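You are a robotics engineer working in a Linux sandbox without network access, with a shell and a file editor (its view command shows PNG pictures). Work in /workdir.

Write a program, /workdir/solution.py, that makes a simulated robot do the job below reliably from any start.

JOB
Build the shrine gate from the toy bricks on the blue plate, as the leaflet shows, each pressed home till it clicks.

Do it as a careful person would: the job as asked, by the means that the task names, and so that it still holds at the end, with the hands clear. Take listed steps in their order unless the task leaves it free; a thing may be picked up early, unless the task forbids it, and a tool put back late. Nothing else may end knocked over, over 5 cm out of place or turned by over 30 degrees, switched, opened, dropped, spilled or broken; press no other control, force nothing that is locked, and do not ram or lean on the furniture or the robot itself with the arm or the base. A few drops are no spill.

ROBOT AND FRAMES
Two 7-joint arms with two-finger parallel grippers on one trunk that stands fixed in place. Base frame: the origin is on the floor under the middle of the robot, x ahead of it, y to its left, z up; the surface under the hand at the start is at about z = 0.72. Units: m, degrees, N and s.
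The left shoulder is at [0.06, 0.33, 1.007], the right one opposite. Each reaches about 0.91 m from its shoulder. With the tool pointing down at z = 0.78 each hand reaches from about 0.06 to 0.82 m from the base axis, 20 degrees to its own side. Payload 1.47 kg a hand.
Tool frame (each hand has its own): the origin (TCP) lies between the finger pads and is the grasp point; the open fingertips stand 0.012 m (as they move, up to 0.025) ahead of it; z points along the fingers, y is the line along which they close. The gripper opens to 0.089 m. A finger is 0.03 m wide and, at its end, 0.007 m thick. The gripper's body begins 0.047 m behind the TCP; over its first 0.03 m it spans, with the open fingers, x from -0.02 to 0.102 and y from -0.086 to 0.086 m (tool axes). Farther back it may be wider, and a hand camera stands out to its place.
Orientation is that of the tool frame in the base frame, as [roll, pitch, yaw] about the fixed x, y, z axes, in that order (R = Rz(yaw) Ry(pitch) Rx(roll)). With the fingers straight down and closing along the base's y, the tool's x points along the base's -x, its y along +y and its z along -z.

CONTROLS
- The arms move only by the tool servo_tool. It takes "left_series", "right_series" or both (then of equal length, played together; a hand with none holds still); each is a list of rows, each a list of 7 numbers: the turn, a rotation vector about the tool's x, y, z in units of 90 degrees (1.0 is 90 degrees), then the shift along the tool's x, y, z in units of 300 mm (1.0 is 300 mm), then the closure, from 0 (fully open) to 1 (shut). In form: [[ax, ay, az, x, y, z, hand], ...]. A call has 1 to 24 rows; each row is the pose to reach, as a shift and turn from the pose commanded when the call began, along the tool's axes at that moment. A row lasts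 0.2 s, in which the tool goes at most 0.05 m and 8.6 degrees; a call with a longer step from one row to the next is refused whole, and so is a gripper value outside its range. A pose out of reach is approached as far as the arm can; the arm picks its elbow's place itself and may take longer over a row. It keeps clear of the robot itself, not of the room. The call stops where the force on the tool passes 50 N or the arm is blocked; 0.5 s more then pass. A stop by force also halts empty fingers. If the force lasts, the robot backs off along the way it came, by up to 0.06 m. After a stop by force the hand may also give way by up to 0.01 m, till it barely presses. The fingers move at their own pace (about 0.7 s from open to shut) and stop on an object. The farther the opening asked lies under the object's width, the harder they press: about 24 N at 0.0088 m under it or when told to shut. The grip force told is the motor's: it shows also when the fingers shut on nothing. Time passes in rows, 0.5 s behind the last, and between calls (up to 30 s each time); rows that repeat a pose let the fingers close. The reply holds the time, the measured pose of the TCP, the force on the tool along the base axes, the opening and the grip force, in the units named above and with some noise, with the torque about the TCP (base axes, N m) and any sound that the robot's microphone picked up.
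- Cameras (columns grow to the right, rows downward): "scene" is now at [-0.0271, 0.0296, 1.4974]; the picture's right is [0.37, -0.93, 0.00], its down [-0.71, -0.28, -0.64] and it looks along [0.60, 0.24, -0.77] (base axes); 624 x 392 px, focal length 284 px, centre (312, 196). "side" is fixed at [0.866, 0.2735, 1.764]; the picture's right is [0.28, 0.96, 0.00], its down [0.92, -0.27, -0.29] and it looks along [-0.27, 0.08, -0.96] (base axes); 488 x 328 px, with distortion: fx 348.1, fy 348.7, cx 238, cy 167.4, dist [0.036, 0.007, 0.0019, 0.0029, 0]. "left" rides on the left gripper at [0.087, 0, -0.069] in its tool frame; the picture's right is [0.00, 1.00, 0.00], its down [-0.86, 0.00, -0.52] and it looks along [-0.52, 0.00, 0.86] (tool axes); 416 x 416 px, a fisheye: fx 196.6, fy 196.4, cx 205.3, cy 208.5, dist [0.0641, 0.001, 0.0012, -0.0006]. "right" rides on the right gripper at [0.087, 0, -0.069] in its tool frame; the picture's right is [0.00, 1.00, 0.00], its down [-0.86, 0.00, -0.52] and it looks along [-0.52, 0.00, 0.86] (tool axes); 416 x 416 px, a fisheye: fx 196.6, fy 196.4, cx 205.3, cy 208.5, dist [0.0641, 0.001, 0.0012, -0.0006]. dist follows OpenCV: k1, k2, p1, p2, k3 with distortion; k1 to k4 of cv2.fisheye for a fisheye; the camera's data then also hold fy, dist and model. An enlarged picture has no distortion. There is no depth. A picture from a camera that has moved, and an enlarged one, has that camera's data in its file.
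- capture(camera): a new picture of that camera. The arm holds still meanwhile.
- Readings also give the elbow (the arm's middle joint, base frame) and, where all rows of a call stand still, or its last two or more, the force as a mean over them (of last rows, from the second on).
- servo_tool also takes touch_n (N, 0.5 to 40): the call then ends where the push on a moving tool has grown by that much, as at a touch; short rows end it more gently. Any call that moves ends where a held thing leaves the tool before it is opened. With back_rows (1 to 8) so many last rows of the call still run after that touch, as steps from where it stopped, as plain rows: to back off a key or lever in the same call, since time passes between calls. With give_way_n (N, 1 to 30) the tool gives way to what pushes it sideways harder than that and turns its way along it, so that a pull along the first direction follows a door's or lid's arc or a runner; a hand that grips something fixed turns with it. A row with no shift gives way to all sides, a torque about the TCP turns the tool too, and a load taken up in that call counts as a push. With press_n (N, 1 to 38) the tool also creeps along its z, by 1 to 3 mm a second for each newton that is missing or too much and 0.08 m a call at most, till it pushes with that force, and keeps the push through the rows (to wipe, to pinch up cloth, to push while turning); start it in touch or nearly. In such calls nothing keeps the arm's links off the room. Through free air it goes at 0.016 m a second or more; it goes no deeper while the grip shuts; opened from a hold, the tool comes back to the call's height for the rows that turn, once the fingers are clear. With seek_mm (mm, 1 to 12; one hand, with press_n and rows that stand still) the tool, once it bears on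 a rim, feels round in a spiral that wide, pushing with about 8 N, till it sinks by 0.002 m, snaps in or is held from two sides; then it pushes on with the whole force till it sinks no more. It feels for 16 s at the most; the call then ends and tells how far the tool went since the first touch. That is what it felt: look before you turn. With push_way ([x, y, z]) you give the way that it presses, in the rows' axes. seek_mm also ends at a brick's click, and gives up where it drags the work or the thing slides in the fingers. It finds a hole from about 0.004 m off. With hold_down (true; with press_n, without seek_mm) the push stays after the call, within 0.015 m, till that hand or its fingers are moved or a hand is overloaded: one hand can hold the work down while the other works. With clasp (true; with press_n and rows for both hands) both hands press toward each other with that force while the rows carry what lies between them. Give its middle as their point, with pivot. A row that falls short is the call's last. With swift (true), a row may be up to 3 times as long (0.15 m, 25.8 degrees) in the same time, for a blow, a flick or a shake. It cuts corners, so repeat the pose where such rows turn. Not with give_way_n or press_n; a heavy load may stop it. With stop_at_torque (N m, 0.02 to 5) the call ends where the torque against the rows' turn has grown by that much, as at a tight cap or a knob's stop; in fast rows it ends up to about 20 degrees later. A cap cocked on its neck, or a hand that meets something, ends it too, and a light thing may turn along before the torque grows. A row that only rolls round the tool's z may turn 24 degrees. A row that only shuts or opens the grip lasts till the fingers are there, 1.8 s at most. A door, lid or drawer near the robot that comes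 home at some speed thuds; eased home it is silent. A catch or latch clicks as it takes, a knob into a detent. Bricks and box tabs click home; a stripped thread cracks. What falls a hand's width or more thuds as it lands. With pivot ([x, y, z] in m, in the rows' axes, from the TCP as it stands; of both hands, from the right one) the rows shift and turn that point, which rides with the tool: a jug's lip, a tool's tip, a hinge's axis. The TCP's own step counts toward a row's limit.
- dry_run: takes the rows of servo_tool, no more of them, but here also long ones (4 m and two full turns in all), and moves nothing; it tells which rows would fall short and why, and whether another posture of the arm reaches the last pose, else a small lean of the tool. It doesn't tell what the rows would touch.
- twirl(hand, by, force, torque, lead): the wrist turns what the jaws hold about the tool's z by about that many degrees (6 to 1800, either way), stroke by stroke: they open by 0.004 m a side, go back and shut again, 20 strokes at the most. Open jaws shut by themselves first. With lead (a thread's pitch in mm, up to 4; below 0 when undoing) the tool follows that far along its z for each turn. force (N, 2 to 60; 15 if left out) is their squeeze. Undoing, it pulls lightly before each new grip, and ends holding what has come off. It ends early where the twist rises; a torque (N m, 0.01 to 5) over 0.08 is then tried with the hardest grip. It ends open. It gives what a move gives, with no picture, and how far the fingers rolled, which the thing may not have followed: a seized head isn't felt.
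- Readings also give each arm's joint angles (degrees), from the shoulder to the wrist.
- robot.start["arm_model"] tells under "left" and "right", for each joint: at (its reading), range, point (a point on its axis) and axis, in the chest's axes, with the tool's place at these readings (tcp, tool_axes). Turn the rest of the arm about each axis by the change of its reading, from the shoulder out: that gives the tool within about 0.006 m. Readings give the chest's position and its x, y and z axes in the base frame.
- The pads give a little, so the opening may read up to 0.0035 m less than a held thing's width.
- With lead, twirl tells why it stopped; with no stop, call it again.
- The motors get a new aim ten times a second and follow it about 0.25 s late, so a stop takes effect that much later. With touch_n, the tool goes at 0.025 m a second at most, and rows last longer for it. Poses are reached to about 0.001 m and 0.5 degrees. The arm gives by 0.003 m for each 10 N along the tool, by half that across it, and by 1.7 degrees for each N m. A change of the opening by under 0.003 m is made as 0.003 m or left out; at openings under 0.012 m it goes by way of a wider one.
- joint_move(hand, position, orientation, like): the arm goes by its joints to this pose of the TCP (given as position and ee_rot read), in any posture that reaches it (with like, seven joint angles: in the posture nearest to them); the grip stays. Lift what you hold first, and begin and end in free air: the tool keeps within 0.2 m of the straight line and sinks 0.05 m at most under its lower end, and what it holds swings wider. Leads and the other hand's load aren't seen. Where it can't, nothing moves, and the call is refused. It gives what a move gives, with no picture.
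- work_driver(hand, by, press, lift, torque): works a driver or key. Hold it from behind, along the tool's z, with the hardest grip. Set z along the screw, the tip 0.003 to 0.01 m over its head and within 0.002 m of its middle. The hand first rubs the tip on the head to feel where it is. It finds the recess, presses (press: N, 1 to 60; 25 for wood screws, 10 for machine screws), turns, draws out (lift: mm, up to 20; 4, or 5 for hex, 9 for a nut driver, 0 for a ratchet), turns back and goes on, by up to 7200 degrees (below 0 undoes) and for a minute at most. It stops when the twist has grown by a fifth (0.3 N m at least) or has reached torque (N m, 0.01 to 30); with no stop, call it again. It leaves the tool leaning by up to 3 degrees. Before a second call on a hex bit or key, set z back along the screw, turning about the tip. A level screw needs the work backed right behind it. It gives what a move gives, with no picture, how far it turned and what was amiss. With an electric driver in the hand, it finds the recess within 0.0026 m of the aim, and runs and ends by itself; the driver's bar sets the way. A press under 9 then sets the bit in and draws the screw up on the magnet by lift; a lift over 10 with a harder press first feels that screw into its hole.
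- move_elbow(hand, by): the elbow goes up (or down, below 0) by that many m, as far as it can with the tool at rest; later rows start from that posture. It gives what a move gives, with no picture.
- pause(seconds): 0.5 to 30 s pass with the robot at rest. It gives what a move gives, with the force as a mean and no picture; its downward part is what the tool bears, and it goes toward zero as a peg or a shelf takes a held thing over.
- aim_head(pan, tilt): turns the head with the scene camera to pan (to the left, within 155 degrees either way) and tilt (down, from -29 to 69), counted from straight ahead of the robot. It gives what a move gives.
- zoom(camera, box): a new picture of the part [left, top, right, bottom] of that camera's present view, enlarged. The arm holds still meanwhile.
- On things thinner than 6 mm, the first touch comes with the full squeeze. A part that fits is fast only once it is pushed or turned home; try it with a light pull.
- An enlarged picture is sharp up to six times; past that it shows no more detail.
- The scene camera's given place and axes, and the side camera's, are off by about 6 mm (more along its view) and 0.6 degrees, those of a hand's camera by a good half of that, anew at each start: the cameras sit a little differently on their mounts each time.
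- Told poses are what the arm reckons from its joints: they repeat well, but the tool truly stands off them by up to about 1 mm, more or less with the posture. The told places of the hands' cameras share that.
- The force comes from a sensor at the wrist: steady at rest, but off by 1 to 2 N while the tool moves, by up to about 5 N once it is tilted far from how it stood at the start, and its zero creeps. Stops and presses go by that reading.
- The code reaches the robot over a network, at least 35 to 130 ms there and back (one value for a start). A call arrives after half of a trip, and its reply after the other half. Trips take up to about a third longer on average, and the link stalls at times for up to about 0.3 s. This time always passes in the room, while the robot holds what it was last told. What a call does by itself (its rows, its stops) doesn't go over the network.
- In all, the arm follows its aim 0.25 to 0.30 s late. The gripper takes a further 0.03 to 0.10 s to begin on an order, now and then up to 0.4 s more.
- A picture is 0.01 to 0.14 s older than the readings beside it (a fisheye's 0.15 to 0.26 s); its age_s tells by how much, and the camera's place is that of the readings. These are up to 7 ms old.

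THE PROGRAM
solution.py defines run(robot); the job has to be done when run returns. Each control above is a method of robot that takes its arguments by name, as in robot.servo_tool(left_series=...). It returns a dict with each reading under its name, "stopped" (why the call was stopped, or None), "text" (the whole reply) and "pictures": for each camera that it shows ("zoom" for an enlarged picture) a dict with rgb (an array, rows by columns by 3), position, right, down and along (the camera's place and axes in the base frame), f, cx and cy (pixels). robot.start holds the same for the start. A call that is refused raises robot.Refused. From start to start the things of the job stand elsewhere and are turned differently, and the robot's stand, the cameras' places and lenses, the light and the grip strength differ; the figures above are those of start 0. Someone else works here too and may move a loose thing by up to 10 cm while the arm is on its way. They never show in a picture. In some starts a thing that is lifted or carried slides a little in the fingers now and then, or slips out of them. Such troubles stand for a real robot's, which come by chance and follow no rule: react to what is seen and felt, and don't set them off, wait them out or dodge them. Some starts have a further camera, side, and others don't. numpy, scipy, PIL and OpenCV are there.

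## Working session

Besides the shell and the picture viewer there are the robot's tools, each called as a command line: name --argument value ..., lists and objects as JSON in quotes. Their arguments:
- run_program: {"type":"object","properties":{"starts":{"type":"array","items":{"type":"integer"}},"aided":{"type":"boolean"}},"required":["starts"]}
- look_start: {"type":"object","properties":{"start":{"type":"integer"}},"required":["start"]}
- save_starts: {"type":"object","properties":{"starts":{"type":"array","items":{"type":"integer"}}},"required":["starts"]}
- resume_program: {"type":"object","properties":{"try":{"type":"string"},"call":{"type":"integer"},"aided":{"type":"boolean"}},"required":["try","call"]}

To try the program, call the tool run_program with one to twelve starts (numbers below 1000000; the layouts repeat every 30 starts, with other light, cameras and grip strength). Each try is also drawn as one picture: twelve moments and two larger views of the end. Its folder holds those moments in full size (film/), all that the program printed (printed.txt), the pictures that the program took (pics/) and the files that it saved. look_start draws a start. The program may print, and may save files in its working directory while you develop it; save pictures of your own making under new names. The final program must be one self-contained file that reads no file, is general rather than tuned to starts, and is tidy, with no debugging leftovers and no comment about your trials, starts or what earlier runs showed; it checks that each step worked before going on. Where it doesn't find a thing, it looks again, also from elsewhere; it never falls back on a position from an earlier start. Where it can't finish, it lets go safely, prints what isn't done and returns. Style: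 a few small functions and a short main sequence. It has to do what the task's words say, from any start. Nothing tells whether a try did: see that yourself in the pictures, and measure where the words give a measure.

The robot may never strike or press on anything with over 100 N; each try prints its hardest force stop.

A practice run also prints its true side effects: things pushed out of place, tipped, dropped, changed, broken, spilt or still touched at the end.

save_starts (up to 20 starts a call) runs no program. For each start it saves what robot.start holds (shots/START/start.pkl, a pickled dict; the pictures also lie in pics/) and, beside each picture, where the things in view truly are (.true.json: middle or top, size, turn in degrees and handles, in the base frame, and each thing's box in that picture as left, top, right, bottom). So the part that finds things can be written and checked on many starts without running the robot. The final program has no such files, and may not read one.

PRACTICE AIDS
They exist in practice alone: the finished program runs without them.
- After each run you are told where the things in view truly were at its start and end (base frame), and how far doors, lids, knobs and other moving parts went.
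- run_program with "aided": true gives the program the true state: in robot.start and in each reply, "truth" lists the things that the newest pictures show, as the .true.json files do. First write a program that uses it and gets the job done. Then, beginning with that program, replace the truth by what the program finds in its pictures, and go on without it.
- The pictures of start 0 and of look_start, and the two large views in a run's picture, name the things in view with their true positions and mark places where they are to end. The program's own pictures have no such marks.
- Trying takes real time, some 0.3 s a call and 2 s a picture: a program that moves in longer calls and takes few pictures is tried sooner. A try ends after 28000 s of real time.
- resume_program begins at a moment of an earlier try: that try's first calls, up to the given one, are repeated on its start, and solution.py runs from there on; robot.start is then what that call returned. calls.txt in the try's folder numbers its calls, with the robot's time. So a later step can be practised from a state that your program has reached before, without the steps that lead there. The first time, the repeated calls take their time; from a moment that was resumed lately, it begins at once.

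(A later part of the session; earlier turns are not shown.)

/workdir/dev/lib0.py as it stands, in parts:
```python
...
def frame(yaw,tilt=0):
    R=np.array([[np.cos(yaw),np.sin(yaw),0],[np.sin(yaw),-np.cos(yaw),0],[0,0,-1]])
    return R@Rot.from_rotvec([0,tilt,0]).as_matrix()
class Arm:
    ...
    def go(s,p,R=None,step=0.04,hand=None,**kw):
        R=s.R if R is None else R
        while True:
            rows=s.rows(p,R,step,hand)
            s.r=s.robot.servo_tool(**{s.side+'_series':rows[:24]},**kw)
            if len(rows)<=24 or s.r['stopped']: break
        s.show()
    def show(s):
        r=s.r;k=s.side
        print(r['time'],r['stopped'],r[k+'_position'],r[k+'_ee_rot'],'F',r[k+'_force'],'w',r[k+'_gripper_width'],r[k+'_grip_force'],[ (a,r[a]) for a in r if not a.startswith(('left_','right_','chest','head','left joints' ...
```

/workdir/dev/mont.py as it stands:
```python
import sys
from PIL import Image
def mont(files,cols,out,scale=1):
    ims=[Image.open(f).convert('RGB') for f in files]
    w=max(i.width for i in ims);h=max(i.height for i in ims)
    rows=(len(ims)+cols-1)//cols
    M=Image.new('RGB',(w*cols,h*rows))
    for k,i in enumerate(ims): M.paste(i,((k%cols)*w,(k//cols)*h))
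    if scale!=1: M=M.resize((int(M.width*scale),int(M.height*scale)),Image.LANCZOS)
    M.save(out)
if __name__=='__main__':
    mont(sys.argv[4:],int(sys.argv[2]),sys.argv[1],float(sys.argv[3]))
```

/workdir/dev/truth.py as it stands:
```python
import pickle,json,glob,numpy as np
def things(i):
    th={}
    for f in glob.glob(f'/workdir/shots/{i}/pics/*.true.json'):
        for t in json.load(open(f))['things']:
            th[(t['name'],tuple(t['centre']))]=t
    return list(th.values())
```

View /workdir/dev/m1.png

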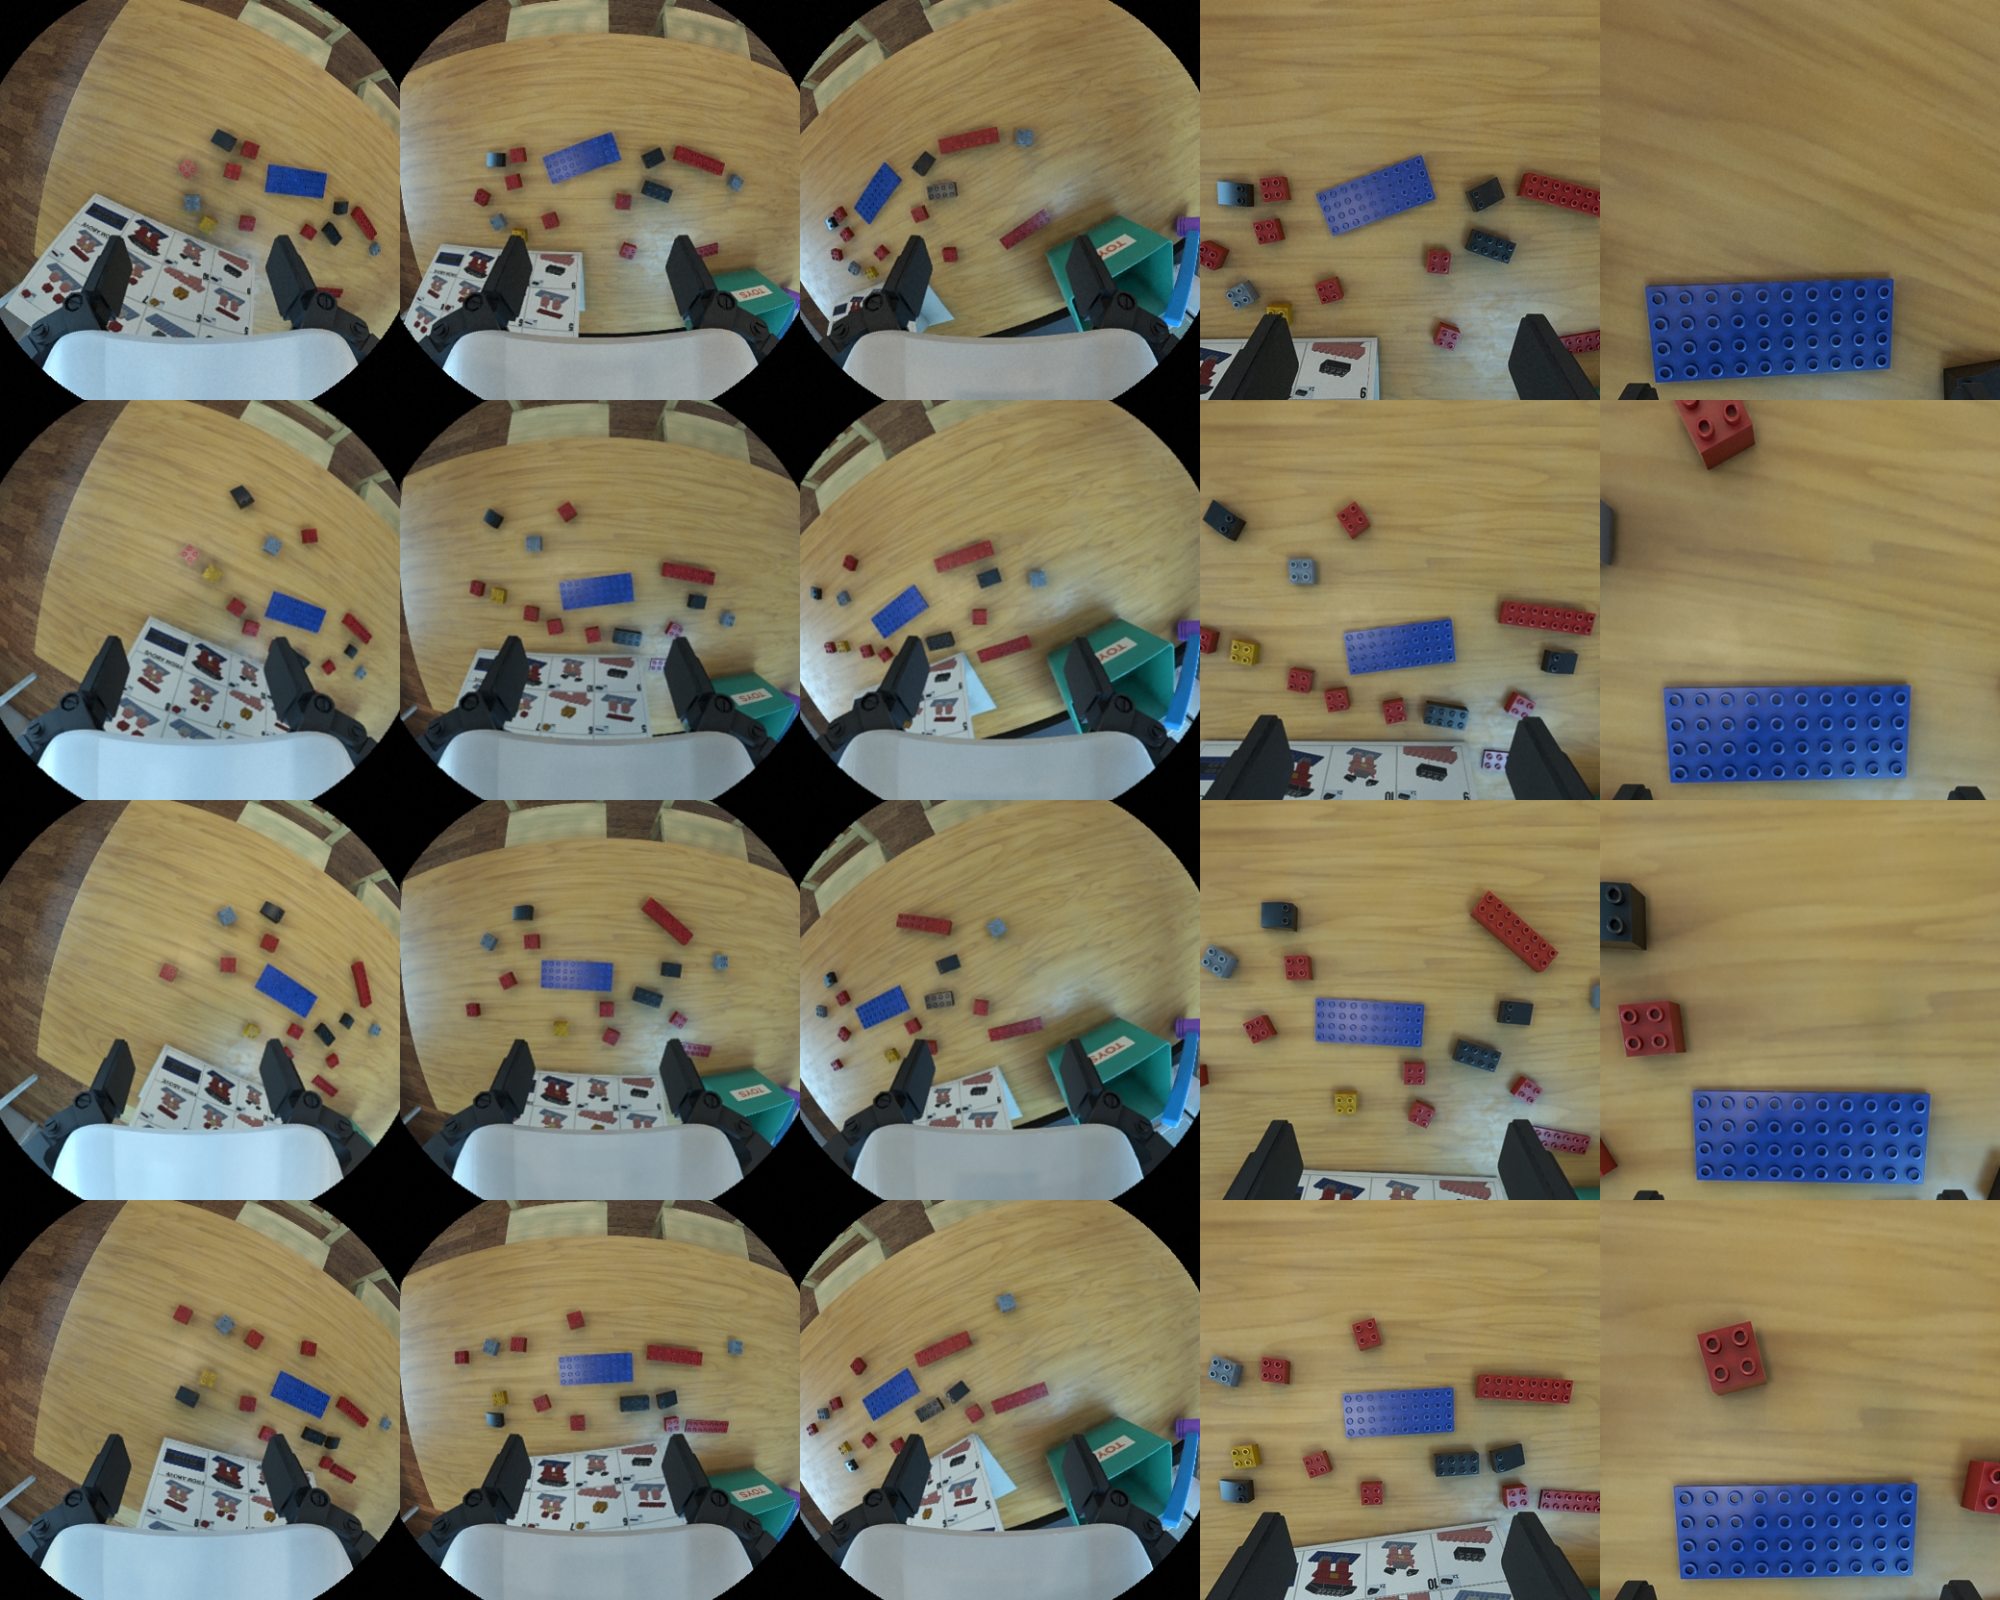

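```bash
cd /workdir; cat > dev/v0.py <<'E'
import numpy as np,cv2,pickle,json
from scipy.spatial.transform import Rotation as Rot
from scipy.optimize import least_squares
def T(p=(0,0,0),w=(0,0,0)):
    M=np.eye(4);M[:3,:3]=Rot.from_rotvec(w).as_matrix();M[:3,3]=p;return M
def ap(M,P): return P@M[:3,:3].T+M[:3,3]
def campose(c):
    M=np.eye(4);M[:3,:3]=Rot.from_matrix(np.array([c['right'],c['down'],c['along']]).T).as_matrix();M[:3,3]=c['position'];return M
def proj(c,X): return X[:,:2]/X[:,2:]*c['f']+[c['cx'],c['cy']]
def measure(img,uv,n,R):
    s=np.arange(-R-1,R+1.01,0.5);t=np.c_[-n[:,1],n[:,0]]
    prof=0
    for k in(-1,0,1):
        q=(uv[:,None]+n[:,None]*s[None,:,None]+k*t[:,None]).astype(np.float32)
        prof=prof+cv2.remap(img,q[...,0],q[...,1],cv2.INTER_CUBIC,borderMode=cv2.BORDER_REPLICATE)/3
    g=np.linalg.norm(prof[:,2:]-prof[:,:-2],axis=2);s=s[1:-1]
    pk=(g[:,1:-1]>=g[:,2:])&(g[:,1:-1]>=g[:,:-2])
    i=np.argmax(g[:,1:-1]*pk*np.exp(-.5*(s[1:-1]/R)**2),1)+1;r=np.arange(len(i))
    a,b,c=g[r,i-1],g[r,i],g[r,i+1]
    return s[i]+np.clip(0.25*(a-c)/np.minimum(a-2*b+c,-1e-6),-.5,.5),b
E
cat > dev/geo.py <<'E'
import sys;sys.path.insert(0,'dev')
from v0 import *
np.set_printoptions(precision=3,suppress=True,linewidth=170)
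def model(g):
    gap,h,ro,ri,sh,pitch=g
    l,w=5*pitch-gap,2*pitch-gap
    P=[];D=[];N=[];K=[]
    for z in (0,1):
      for (a,b,n) in (((-l,-w),(l,-w),(0,-1)),((l,-w),(l,w),(1,0)),((l,w),(-l,w),(0,1)),((-l,w),(-l,-w),(-1,0))):
        a=np.array(a);b=np.array(b)
        for s in np.linspace(.04,.96,50 if n[0]==0 else 20):
            P.append([*(a+(b-a)*s),z*h]);D.append([*(b-a),0]);N.append([*n,0] if z==0 else [0,0,1]);K.append(z)
    for i in range(10):
        for j in range(4):
            for k,r in ((2,ro),(3,ri)):
                for a in np.arange(12)*np.pi/6:
                    P.append([(i-4.5)*pitch+r*np.cos(a),(j-1.5)*pitch+r*np.sin(a),h+sh]);D.append([-np.sin(a),np.cos(a),0]);N.append([0,0,1]);K.append(k)
    D=np.array(D)
    return np.array(P),D/np.linalg.norm(D,axis=1)[:,None],np.array(N,float),np.array(K)
for s in (0,31,37,42,53,54):
    log=[l for l in pickle.load(open(f'runs/008_start{s}/log.pkl','rb')) if l[0]=='calib']
    b=[t for t in log[0][2] if 'base' in t['name']][0]
    x=np.r_[np.zeros(6),b['centre'][:2],0.72,np.radians(b['yaw']),0.0001,0.0064,0.0047,0.0032,0.004]
    def pr(x,c,P): return proj(c,ap(np.linalg.inv(campose(c)@T(x[:3],x[3:6]))@T(x[6:9],[0,0,x[9]]),P))
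    for it,R in enumerate((14,14,10,8,6,4,3,2,2,1.5,1.5,1.5)):
        obs=[]
        P,D,N,K=model([*x[10:],0.016])
        for l in log:
            c=l[1];uv=pr(x,c,P);t=pr(x,c,P+D*1e-4)-uv;t/=np.linalg.norm(t,axis=1)[:,None];n=np.c_[t[:,1],-t[:,0]]
            o=np.linalg.inv(T(x[6:9],[0,0,x[9]]))@campose(c)[:,3]
            ok=(((o[:3]-P)*N).sum(1)>0)&(uv.min(1)>5)&(uv.max(1)<410)
            if it<5: ok&=K<2
            d,g=measure(c['rgb'].astype(np.float32),uv[ok],n[ok],R)
            obs.append((c,ok,uv[ok]+n[ok]*d[:,None],n[ok],g))
        x0=x.copy()
        def res(x):
            P=model([*x[10:],0.016])[0]
            return np.concatenate([((pr(x,c,P[ok])-m)*n).sum(1) for c,ok,m,n,g in obs]+[(x-x0)[10:]*(1e6 if it<6 else 10),(x-x0)[:10]*10])
        x=least_squares(res,x,loss='cauchy',f_scale=max(.4,R/4),x_scale=1e-3,max_nfev=8).x
    r=res(x);KK=np.concatenate([K[o[1]] for o in obs])
    print(s,'cam',x[:3]*1e3,np.degrees(x[3:6]),'plate',(x[6:9]-[*b['centre'][:2],.72])*1e3,round(np.degrees(x[9])-b['yaw'],2),'geo',x[10:]*1e3,[round(float(np.median(abs(r[:len(KK)][KK==k]))),2) for k in range(4)])
    if s==0:
        ims=[]
        for c,ok,m,n,g in obs:
            im=cv2.resize(c['rgb'],None,fx=4,fy=4,interpolation=cv2.INTER_CUBIC)
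            uv=pr(x,c,P[ok])*4+1.5
            for u in uv: cv2.circle(im,tuple(u.round().astype(int)),1,(255,255,0),-1)
            cc=uv.mean(0).astype(int);im=np.pad(im,((600,600),(600,600),(0,0)))
            ims.append(im[cc[1]+300:cc[1]+900,cc[0]+300:cc[0]+900])
        cv2.imwrite('dev/m1.png',np.hstack(ims)[...,::-1])
E
time python3 dev/geo.py
```

```text
0 cam [-2.451 -1.091  3.216] [-0.181  0.668 -1.833] plate [-0.355  0.815  4.405] 1.9 geo [ 0.193 -0.212  2.908  2.908  4.272] [0.25, 0.13, 0.13, 0.13]
31 cam [ 0.044  1.997 -2.95 ] [-0.006 -0.31  -0.387] plate [ 0.529 -0.251  5.506] 0.38 geo [0.23  0.944 2.792 2.792 4.41 ] [0.42, 0.22, 0.14, 0.14]
37 cam [-0.988  1.134  3.075] [ 0.505  0.546 -1.769] plate [ 0.947 -0.009  9.937] 1.82 geo [ 0.541 -2.178  3.68   3.681  1.972] [0.28, 0.33, 0.4, 0.4]
42 cam [ 1.699 -5.172 -4.706] [-0.128 -0.276  0.505] plate [ 0.608 -1.638  4.608] -1.06 geo [ 0.178 -0.826  2.884  2.884  4.54 ] [0.37, 0.16, 0.1, 0.1]
53 cam [ 2.909 -2.853  1.242] [-0.162 -0.459  0.816] plate [-0.281 -0.32   5.821] -0.72 geo [ 0.244 -0.094  2.929  2.929  4.149] [0.14, 0.11, 0.1, 0.1]
54 cam [2.458 1.392 0.262] [ 0.151 -0.331  1.457] plate [ 0.113 -0.234  8.47 ] -1.23 geo [ 0.582 -1.384  3.692  3.693  1.691] [0.12, 0.15, 0.37, 0.37]
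real	1m15.152s
user	1m37.346s
sys	0m1.091s
```

View /workdir/dev/m1.png

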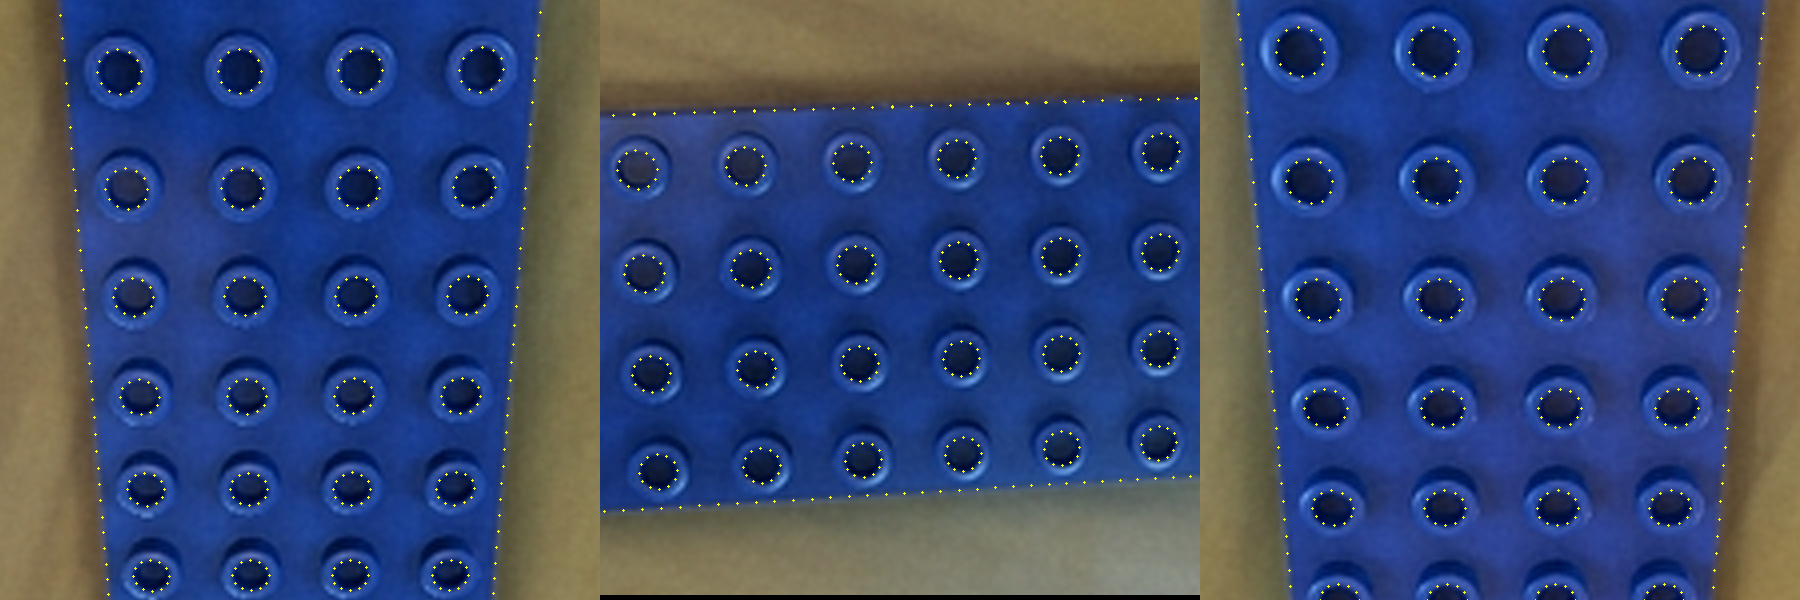

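```bash
cd /workdir; cat > dev/col.py <<'E'
import sys;sys.path.insert(0,'dev')
from v0 import *
from truth import things
def fish(c,X):
    r=np.hypot(X[:,0],X[:,1]);th=np.arctan2(r,X[:,2]);k=c['dist']
    d=th*(1+k[0]*th**2+k[1]*th**4+k[2]*th**6+k[3]*th**8)/np.maximum(r,1e-9)
    return np.c_[X[:,0]*d*c['f']+c['cx'],X[:,1]*d*c['fy']+c['cy']]
views=[]
for s in (0,31,37,42,53,54):
    for l in pickle.load(open(f'runs/008_start{s}/log.pkl','rb')):
        if l[0].startswith('survey'): views.append((l[1],things(s%30)))
for s in range(30):
    views.append((pickle.load(open(f'shots/{s}/start.pkl','rb'))['pictures']['right'],things(s)))
col={'blue':(255,0,0),'grey':(130,130,130),'red':(0,0,255),'yellow':(0,200,230),'black':(0,0,0),'table':(0,160,0)}
im=np.full((800,1600,3),255,np.uint8);rng=np.random.default_rng(0)
pts=[]
for c,th in views:
    P=lambda X:(fish if 'dist' in c else proj)(c,ap(np.linalg.inv(campose(c)),X))
    def samp(X):
        u=P(X).round().astype(int);u=u[(u.min(1)>0)&(u.max(1)<415)&(u[:,1]<(235 if 'dist' in c else 320))&(np.hypot(*(u-208).T)<200)];return c['rgb'][u[:,1],u[:,0]].astype(float)
    X=np.c_[rng.uniform(.52,.9,500),rng.uniform(-.1,.75,500),np.full(500,.72)]
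    X=X[np.all([np.hypot(*(X[:,:2]-t['centre'][:2]).T)>t['size'][0]/2+.025 for t in th if 'leaf' not in t['name']],0)]
    tb=samp(X)
    if len(tb)<30: continue
    m=np.median(tb,0)
    if len(pts)%7==0: print(m,end='')
    pts+=[('table',p/m) for p in tb[:150]]
    for t in th:
        k=t['name'].split()[0]
        if k in col: pts+=[(k,p/m) for p in samp(np.c_[t['centre'][:2]+rng.uniform(-.006,.006,(14,2)),np.full(14,t['foot_top_z'][1]-.004)])]
for i in rng.permutation(len(pts)):
    k,p=pts[i];L=np.log(p+.05)
    a,b,v=L[0]-L[1],L[2]-L[1],L[1]
    cv2.circle(im,(int(300+a*300),int(500-b*250)),1,col[k],-1)
    cv2.circle(im,(int(1100+b*250),int(200-v*250)),1,col[k],-1)
for g in np.arange(-2,2.01,.5):
    cv2.line(im,(int(300+g*300),0),(int(300+g*300),800),(200,200,200)) if g<1.6 else 0;cv2.line(im,(0,int(500-g*250)),(800,int(500-g*250)),(200,200,200))
    cv2.line(im,(int(1100+g*250),0),(int(1100+g*250),800),(200,200,200)) if g>-1.1 else 0;cv2.line(im,(820,int(200-g*250)),(1600,int(200-g*250)),(200,200,200))
cv2.imwrite('dev/m1.png',im)
E
python3 dev/col.py | cut -c1-600
```

```text
[156. 135.  87.][147. 128.  85.][135. 114.  69.][142. 120.  75.][168. 149.  99.][153. 145. 106.][151. 135.  92.][164. 148. 107.]
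```

View /workdir/dev/m1.png

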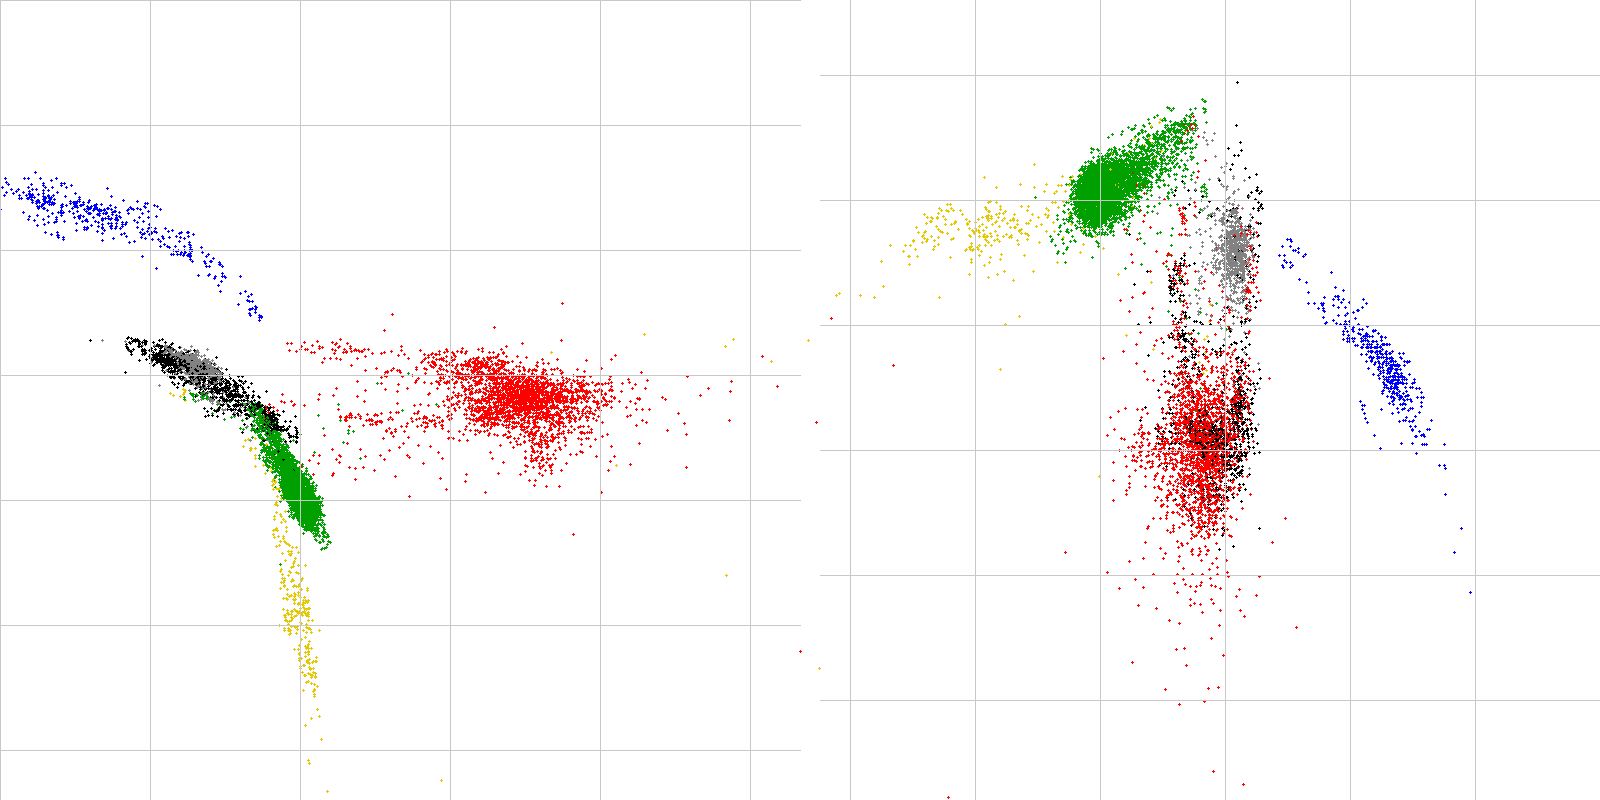

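```bash
cd /workdir; cat dev/lib0.py | sed 's/^        s.show()$/        if s.r["stopped"]: s.show()/' > solution.py; cat >> solution.py <<'E'
S=np.array([.06,.33,1.007])
def stretch(p,R):
    c=p-0.247*R[:,2]-S;e=c-R[:,2]*(c@R[:,2]);return np.linalg.norm(c-0.076*e/np.linalg.norm(e))
def run(robot):
    L=Arm(robot,'left');Rr=Arm(robot,'right')
    S2=S*[1,-1,1]
    d=Rr.p-S2;a=np.arctan2(d[1],d[0]);Q=Rot.from_rotvec([0,0,-a-0.1]).as_matrix()
    Rr.go((S2+Q@d)*[1,1,0]+[0,0,1.08],Q@Rr.R)
    L.r=Rr.r
    L.go(L.p*[1,1,0]+[0,0,1.1])
    L.go([0.56,0.45,1.1],frame(np.radians(100)))
    L.go([0.62,0.35,0.95],frame(0))
    print(L.r['left_elbow'],L.r['left_joint angles'])
    L.r=robot.move_elbow(hand='left',by=0.2)
    print(L.r['left_elbow'],L.r['left_joint angles'])
    T=robot.capture(camera='left')['truth']+robot.start['truth']
    done=[]
    for t in T:
        c=np.array(t['centre'])
        if np.hypot(*(c-S)[:2])<0.72 or t['centre'] in done or 'box' in t['name']: continue
        done.append(t['centre'])
        a=np.radians(t['yaw']);az=np.arctan2(*(c-S)[1::-1]);best=None
        if 'slop' in t['name']: c=c-0.008*np.array([np.cos(a),np.sin(a),0])
        for k in range(0,4,1 if 'two-by-two' in t['name'] else 2):
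            yaw=(a+k*np.pi/2-az+np.pi)%(2*np.pi)-np.pi
            if abs(yaw)>2.3: continue
            for pitch in range(-15,45,5):
                for roll in range(-26,27,2):
                    R=frame(yaw+az)@Rot.from_euler('XY',[roll,pitch],degrees=True).as_matrix()
                    tips=np.array([[x,y,0.024] for x in(-.015,.015) for y in(-.028,.028)])@R.T
                    z=0.7215-tips[:,2].min()
                    p=c*[1,1,0]+[0,0,z]; p=p-R[:,2]*((0.733-z)/R[2,2])*[1,1,0]
                    cost=abs(pitch)+3*abs(roll)
                    if stretch(p,R)<0.622 and (best is None or cost<best[0]): best=(cost,p,R,yaw+az,pitch,roll)
        _,p,R,yaw,pitch,roll=best
        print(t['name'],t['centre'],t['yaw'],'pitch,roll',pitch,roll)
        L.go(p-R[:,2]*0.06+[0,0,.03],R,hand=1-0.042/0.0887)
        L.go(p-R[:,2]*0.03,R)
        L.go(p,R,touch_n=4,step=0.01);L.show();print(L.r['left_elbow'],L.r['left_joint angles'])
        robot.zoom(camera='left',box=[130,150,286,306])
        L.go(L.p,hand=1);L.show()
        robot.zoom(camera='left',box=[130,150,286,306])
        L.go(p-R[:,2]*0.04,R);L.show()
        r=robot.zoom(camera='left',box=[130,150,286,306])
        print([(q['centre'],q['yaw'],q['tilt']) for q in r['truth'] if q['name']==t['name'] and q['centre'][2]>0.74])
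        robot.capture(camera='side')
        L.go(p+[0,0,.002],R);L.go(L.p,hand=0.45);L.go(p-R[:,2]*0.06+[0,0,.03],R)
        L.go([0.62,0.35,0.85],frame(0))
E
```

```text
(no output)
```

run_program --starts '[2,7]' --aided true

```text
start 2: the program ran to its end; ended at 48 s after 32 calls; force stops 1, the hardest at 50 N; side effects: none; picture: runs/009_start2/film.png
truly, at the start (base frame, m): blue base plate middle [0.673, 0.311, 0.725], turned 65.0 degrees; grey two-by-two brick middle [0.61, 0.583, 0.732], turned -115.0 degrees; grey two-by-two brick middle [0.487, 0.035, 0.732], turned -97.0 degrees; red two-by-two brick middle [0.616, 0.452, 0.732], turned -67.0 degrees; red two-by-two brick middle [0.676, 0.619, 0.732], turned -74.0 degrees; red two-by-two brick middle [0.571, 0.393, 0.732], turned -116.0 degrees; red two-by-two brick middle [0.545, 0.155, 0.732], turned -112.0 degrees; red two-by-eight building plate middle [0.423, 0.177, 0.725], turned -50.0 degrees; yellow two-by-two brick middle [0.552, 0.469, 0.732], turned -114.0 degrees; red two-by-two brick middle [0.743, 0.439, 0.732], turned -99.0 degrees; red two-by-two brick middle [0.67, 0.478, 0.732], turned 95.0 degrees; red two-by-eight brick middle [0.803, 0.072, 0.732], turned 77.0 degrees; black two-by-four brick middle [0.548, 0.264, 0.732], turned -115.0 degrees; black two-by-three sloped brick middle [0.617, 0.101, 0.732], turned -52.0 degrees; black two-by-three sloped brick middle [0.759, 0.525, 0.732], turned 118.0 degrees; leaflet middle [0.346, 0.572, 0.853], turned 76.0 degrees
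truly, at the end (base frame, m): blue base plate middle [0.673, 0.311, 0.725], turned 65.0 degrees; grey two-by-two brick middle [0.61, 0.583, 0.732], turned -115.0 degrees; grey two-by-two brick middle [0.487, 0.035, 0.732], turned -97.0 degrees; red two-by-two brick middle [0.616, 0.452, 0.732], turned -67.0 degrees; red two-by-two brick middle [0.676, 0.619, 0.732], turned -74.0 degrees; red two-by-two brick middle [0.571, 0.393, 0.732], turned -116.0 degrees; red two-by-two brick middle [0.545, 0.155, 0.732], turned -112.0 degrees; red two-by-eight building plate middle [0.423, 0.177, 0.725], turned -50.0 degrees; yellow two-by-two brick middle [0.552, 0.469, 0.732], turned -114.0 degrees; red two-by-two brick middle [0.743, 0.439, 0.732], turned -99.0 degrees; red two-by-two brick middle [0.67, 0.478, 0.732], turned 95.0 degrees; red two-by-eight brick middle [0.808, 0.072, 0.732], turned 77.0 degrees; black two-by-four brick middle [0.548, 0.264, 0.732], turned -115.0 degrees; black two-by-three sloped brick middle [0.617, 0.101, 0.732], turned -52.0 degrees; black two-by-three sloped brick middle [0.755, 0.523, 0.732], turned 118.0 degrees; leaflet middle [0.346, 0.572, 0.853], turned 76.0 degrees
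[0.201, 0.386, 1.2628] [-33.9, 22.1, 37.7, 96.1, -14.6, 66.9, 7.7]
[0.2001, 0.3548, 1.2679] [-15.9, 18.7, 16.1, 96.5, -5.7, 65.7, 1.8]
red two-by-eight brick [0.803, 0.072, 0.732] 77.0 pitch,roll 0 -22
18.2 None [0.7941, 0.0741, 0.7554] [157.8, 0.4, 76.8] F [0.1, -0.3, 0.3] w 0.0423 0.1 []
[0.3299, 0.232, 1.084] [20.1, 64.8, -0.9, 59.5, -2.4, 33.6, 98.5]
19.3 None [0.7941, 0.0738, 0.7548] [157.8, 0.4, 76.8] F [0.2, 0.1, 0.3] w 0.032 24.6 []
21.0 None [0.7795, 0.0771, 0.7895] [158.1, -0.1, 77.3] F [-0.1, 0.1, 0.1] w 0.032 24.6 []
[([0.789, 0.075, 0.767], 78.0, 1)]
black two-by-three sloped brick [0.759, 0.525, 0.732] 118.0 pitch,roll -5 -6
35.5 None [0.7601, 0.519, 0.7495] [173.9, 5.0, 117.8] F [-0.1, 0.0, 0.0] w 0.0421 0.1 []
[0.337, 0.3991, 1.0921] [-13.0, 63.4, -5.6, 57.2, 10.7, 52.9, 96.9]
37.2 None [0.7598, 0.5188, 0.7502] [173.9, 4.9, 117.8] F [-0.2, -0.4, 1.7] w 0.0324 25.1 []
38.9 None [0.7549, 0.5189, 0.7861] [174.1, 4.9, 117.3] F [0.0, -0.1, 0.0] w 0.0324 24.3 []
[([0.754, 0.525, 0.768], 117.0, 1)]
40.2 stopped in row 1 (left hand): the force on the tool passed its limit at 50 N (the readings are from after the stop); the commanded pose is now the measured one [0.7578, 0.5179, 0.75] [174.8, 4.7, 117.3] F [-1.0, -0.1, 4.8] w 0.0324 25.1 [('stops so far', '1, the hardest at 50 N'), ('stopped in row 1 (left hand)', 'the force on the tool passed its limit at 50 N (the readings are from after the stop); the commanded pose is now the measured one')]

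start 7: the program ran to its end; ended at 41 s after 32 calls; force stops 0; side effects: none; picture: runs/009_start7/film.png
truly, at the start (base frame, m): blue base plate middle [0.63, 0.331, 0.725], turned 98.0 degrees; grey two-by-two brick middle [0.735, 0.468, 0.732], turned -90.0 degrees; grey two-by-two brick middle [0.566, -0.002, 0.732], turned -102.0 degrees; red two-by-two brick middle [0.55, 0.425, 0.732], turned -80.0 degrees; red two-by-two brick middle [0.638, 0.62, 0.732], turned -108.0 degrees; red two-by-two brick middle [0.532, 0.338, 0.732], turned -78.0 degrees; red two-by-two brick middle [0.542, 0.148, 0.732], turned -114.0 degrees; red two-by-eight building plate middle [0.444, 0.132, 0.725], turned -95.0 degrees; yellow two-by-two brick middle [0.62, 0.559, 0.732], turned -103.0 degrees; red two-by-two brick middle [0.803, 0.396, 0.732], turned -55.0 degrees; red two-by-two brick middle [0.579, 0.479, 0.732], turned 79.0 degrees; red two-by-eight brick middle [0.675, 0.122, 0.732], turned 83.0 degrees; black two-by-four brick middle [0.526, 0.26, 0.732], turned -99.0 degrees; black two-by-three sloped brick middle [0.611, 0.092, 0.732], turned -96.0 degrees; black two-by-three sloped brick middle [0.802, 0.575, 0.732], turned 56.0 degrees; leaflet middle [0.381, 0.434, 0.853], turned 91.0 degrees
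truly, at the end (base frame, m): blue base plate middle [0.63, 0.331, 0.725], turned 98.0 degrees; grey two-by-two brick middle [0.735, 0.468, 0.732], turned -90.0 degrees; grey two-by-two brick middle [0.566, -0.002, 0.732], turned -102.0 degrees; red two-by-two brick middle [0.55, 0.425, 0.732], turned -80.0 degrees; red two-by-two brick middle [0.638, 0.62, 0.732], turned -108.0 degrees; red two-by-two brick middle [0.532, 0.338, 0.732], turned -78.0 degrees; red two-by-two brick middle [0.542, 0.148, 0.732], turned -114.0 degrees; red two-by-eight building plate middle [0.444, 0.132, 0.725], turned -95.0 degrees; yellow two-by-two brick middle [0.62, 0.559, 0.732], turned -103.0 degrees; red two-by-two brick middle [0.801, 0.398, 0.732], turned -55.0 degrees; red two-by-two brick middle [0.579, 0.479, 0.732], turned 79.0 degrees; red two-by-eight brick middle [0.675, 0.122, 0.732], turned 83.0 degrees; black two-by-four brick middle [0.526, 0.26, 0.732], turned -99.0 degrees; black two-by-three sloped brick middle [0.611, 0.092, 0.732], turned -96.0 degrees; black two-by-three sloped brick middle [0.802, 0.574, 0.732], turned 55.0 degrees; leaflet middle [0.381, 0.434, 0.853], turned 91.0 degrees
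[0.204, 0.4181, 1.252] [-46.3, 27.6, 54.4, 95.5, -23.9, 69.5, 13.8]
[0.2011, 0.3579, 1.2678] [-17.7, 18.9, 18.3, 96.4, -6.5, 65.9, 2.4]
red two-by-two brick [0.803, 0.396, 0.732] -55.0 pitch,roll 15 0
15.3 None [0.7992, 0.3939, 0.7484] [179.9, -14.8, 35.0] F [0.4, 0.3, 0.0] w 0.0424 0.0 []
[0.3438, 0.3521, 1.093] [-5.1, 63.0, 3.3, 60.0, -14.8, 45.2, 40.5]
17.1 None [0.799, 0.3937, 0.7484] [179.9, -14.7, 35.0] F [0.5, 0.4, 0.1] w 0.032 28.4 []
18.3 None [0.7905, 0.3873, 0.7864] [179.9, -14.7, 35.0] F [0.4, 0.6, -1.0] w 0.032 27.6 []
[([0.794, 0.391, 0.77], -54.0, 1)]
black two-by-three sloped brick [0.802, 0.575, 0.732] 56.0 pitch,roll 25 0
29.3 None [0.7931, 0.5627, 0.7498] [179.5, -25.2, 56.3] F [0.8, 0.5, -0.5] w 0.042 0.1 []
[0.3429, 0.3879, 1.077] [-10.3, 66.2, -7.5, 57.4, -16.2, 38.8, 55.0]
30.7 None [0.7931, 0.5626, 0.7501] [179.5, -25.2, 56.3] F [0.9, 0.7, -0.3] w 0.0316 27.9 []
32.6 None [0.784, 0.5475, 0.7843] [-179.8, -24.9, 56.0] F [0.8, 0.5, -0.3] w 0.0316 28.1 []
[([0.792, 0.56, 0.766], 57.0, 1)]
```

```bash
cd /workdir; cat runs/009*/printed.txt | cut -c1-160; python3 dev/mont.py dev/m1.png 4 0.9 $(ls runs/009*/pics/*.png | grep -v -e 000_ -e left)
```

```text
[0.201, 0.386, 1.2628] [-33.9, 22.1, 37.7, 96.1, -14.6, 66.9, 7.7]
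[0.2001, 0.3548, 1.2679] [-15.9, 18.7, 16.1, 96.5, -5.7, 65.7, 1.8]
red two-by-eight brick [0.803, 0.072, 0.732] 77.0 pitch,roll 0 -22
18.2 None [0.7941, 0.0741, 0.7554] [157.8, 0.4, 76.8] F [0.1, -0.3, 0.3] w 0.0423 0.1 []
[0.3299, 0.232, 1.084] [20.1, 64.8, -0.9, 59.5, -2.4, 33.6, 98.5]
19.3 None [0.7941, 0.0738, 0.7548] [157.8, 0.4, 76.8] F [0.2, 0.1, 0.3] w 0.032 24.6 []
21.0 None [0.7795, 0.0771, 0.7895] [158.1, -0.1, 77.3] F [-0.1, 0.1, 0.1] w 0.032 24.6 []
[([0.789, 0.075, 0.767], 78.0, 1)]
black two-by-three sloped brick [0.759, 0.525, 0.732] 118.0 pitch,roll -5 -6
35.5 None [0.7601, 0.519, 0.7495] [173.9, 5.0, 117.8] F [-0.1, 0.0, 0.0] w 0.0421 0.1 []
[0.337, 0.3991, 1.0921] [-13.0, 63.4, -5.6, 57.2, 10.7, 52.9, 96.9]
37.2 None [0.7598, 0.5188, 0.7502] [173.9, 4.9, 117.8] F [-0.2, -0.4, 1.7] w 0.0324 25.1 []
38.9 None [0.7549, 0.5189, 0.7861] [174.1, 4.9, 117.3] F [0.0, -0.1, 0.0] w 0.0324 24.3 []
[([0.754, 0.525, 0.768], 117.0, 1)]
40.2 stopped in row 1 (left hand): the force on the tool passed its limit at 50 N (the readings are from after the stop); the commanded pose is now the measured
[0.204, 0.4181, 1.252] [-46.3, 27.6, 54.4, 95.5, -23.9, 69.5, 13.8]
[0.2011, 0.3579, 1.2678] [-17.7, 18.9, 18.3, 96.4, -6.5, 65.9, 2.4]
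red two-by-two brick [0.803, 0.396, 0.732] -55.0 pitch,roll 15 0
15.3 None [0.7992, 0.3939, 0.7484] [179.9, -14.8, 35.0] F [0.4, 0.3, 0.0] w 0.0424 0.0 []
[0.3438, 0.3521, 1.093] [-5.1, 63.0, 3.3, 60.0, -14.8, 45.2, 40.5]
17.1 None [0.799, 0.3937, 0.7484] [179.9, -14.7, 35.0] F [0.5, 0.4, 0.1] w 0.032 28.4 []
18.3 None [0.7905, 0.3873, 0.7864] [179.9, -14.7, 35.0] F [0.4, 0.6, -1.0] w 0.032 27.6 []
[([0.794, 0.391, 0.77], -54.0, 1)]
black two-by-three sloped brick [0.802, 0.575, 0.732] 56.0 pitch,roll 25 0
29.3 None [0.7931, 0.5627, 0.7498] [179.5, -25.2, 56.3] F [0.8, 0.5, -0.5] w 0.042 0.1 []
[0.3429, 0.3879, 1.077] [-10.3, 66.2, -7.5, 57.4, -16.2, 38.8, 55.0]
30.7 None [0.7931, 0.5626, 0.7501] [179.5, -25.2, 56.3] F [0.9, 0.7, -0.3] w 0.0316 27.9 []
32.6 None [0.784, 0.5475, 0.7843] [-179.8, -24.9, 56.0] F [0.8, 0.5, -0.3] w 0.0316 28.1 []
[([0.792, 0.56, 0.766], 57.0, 1)]
```

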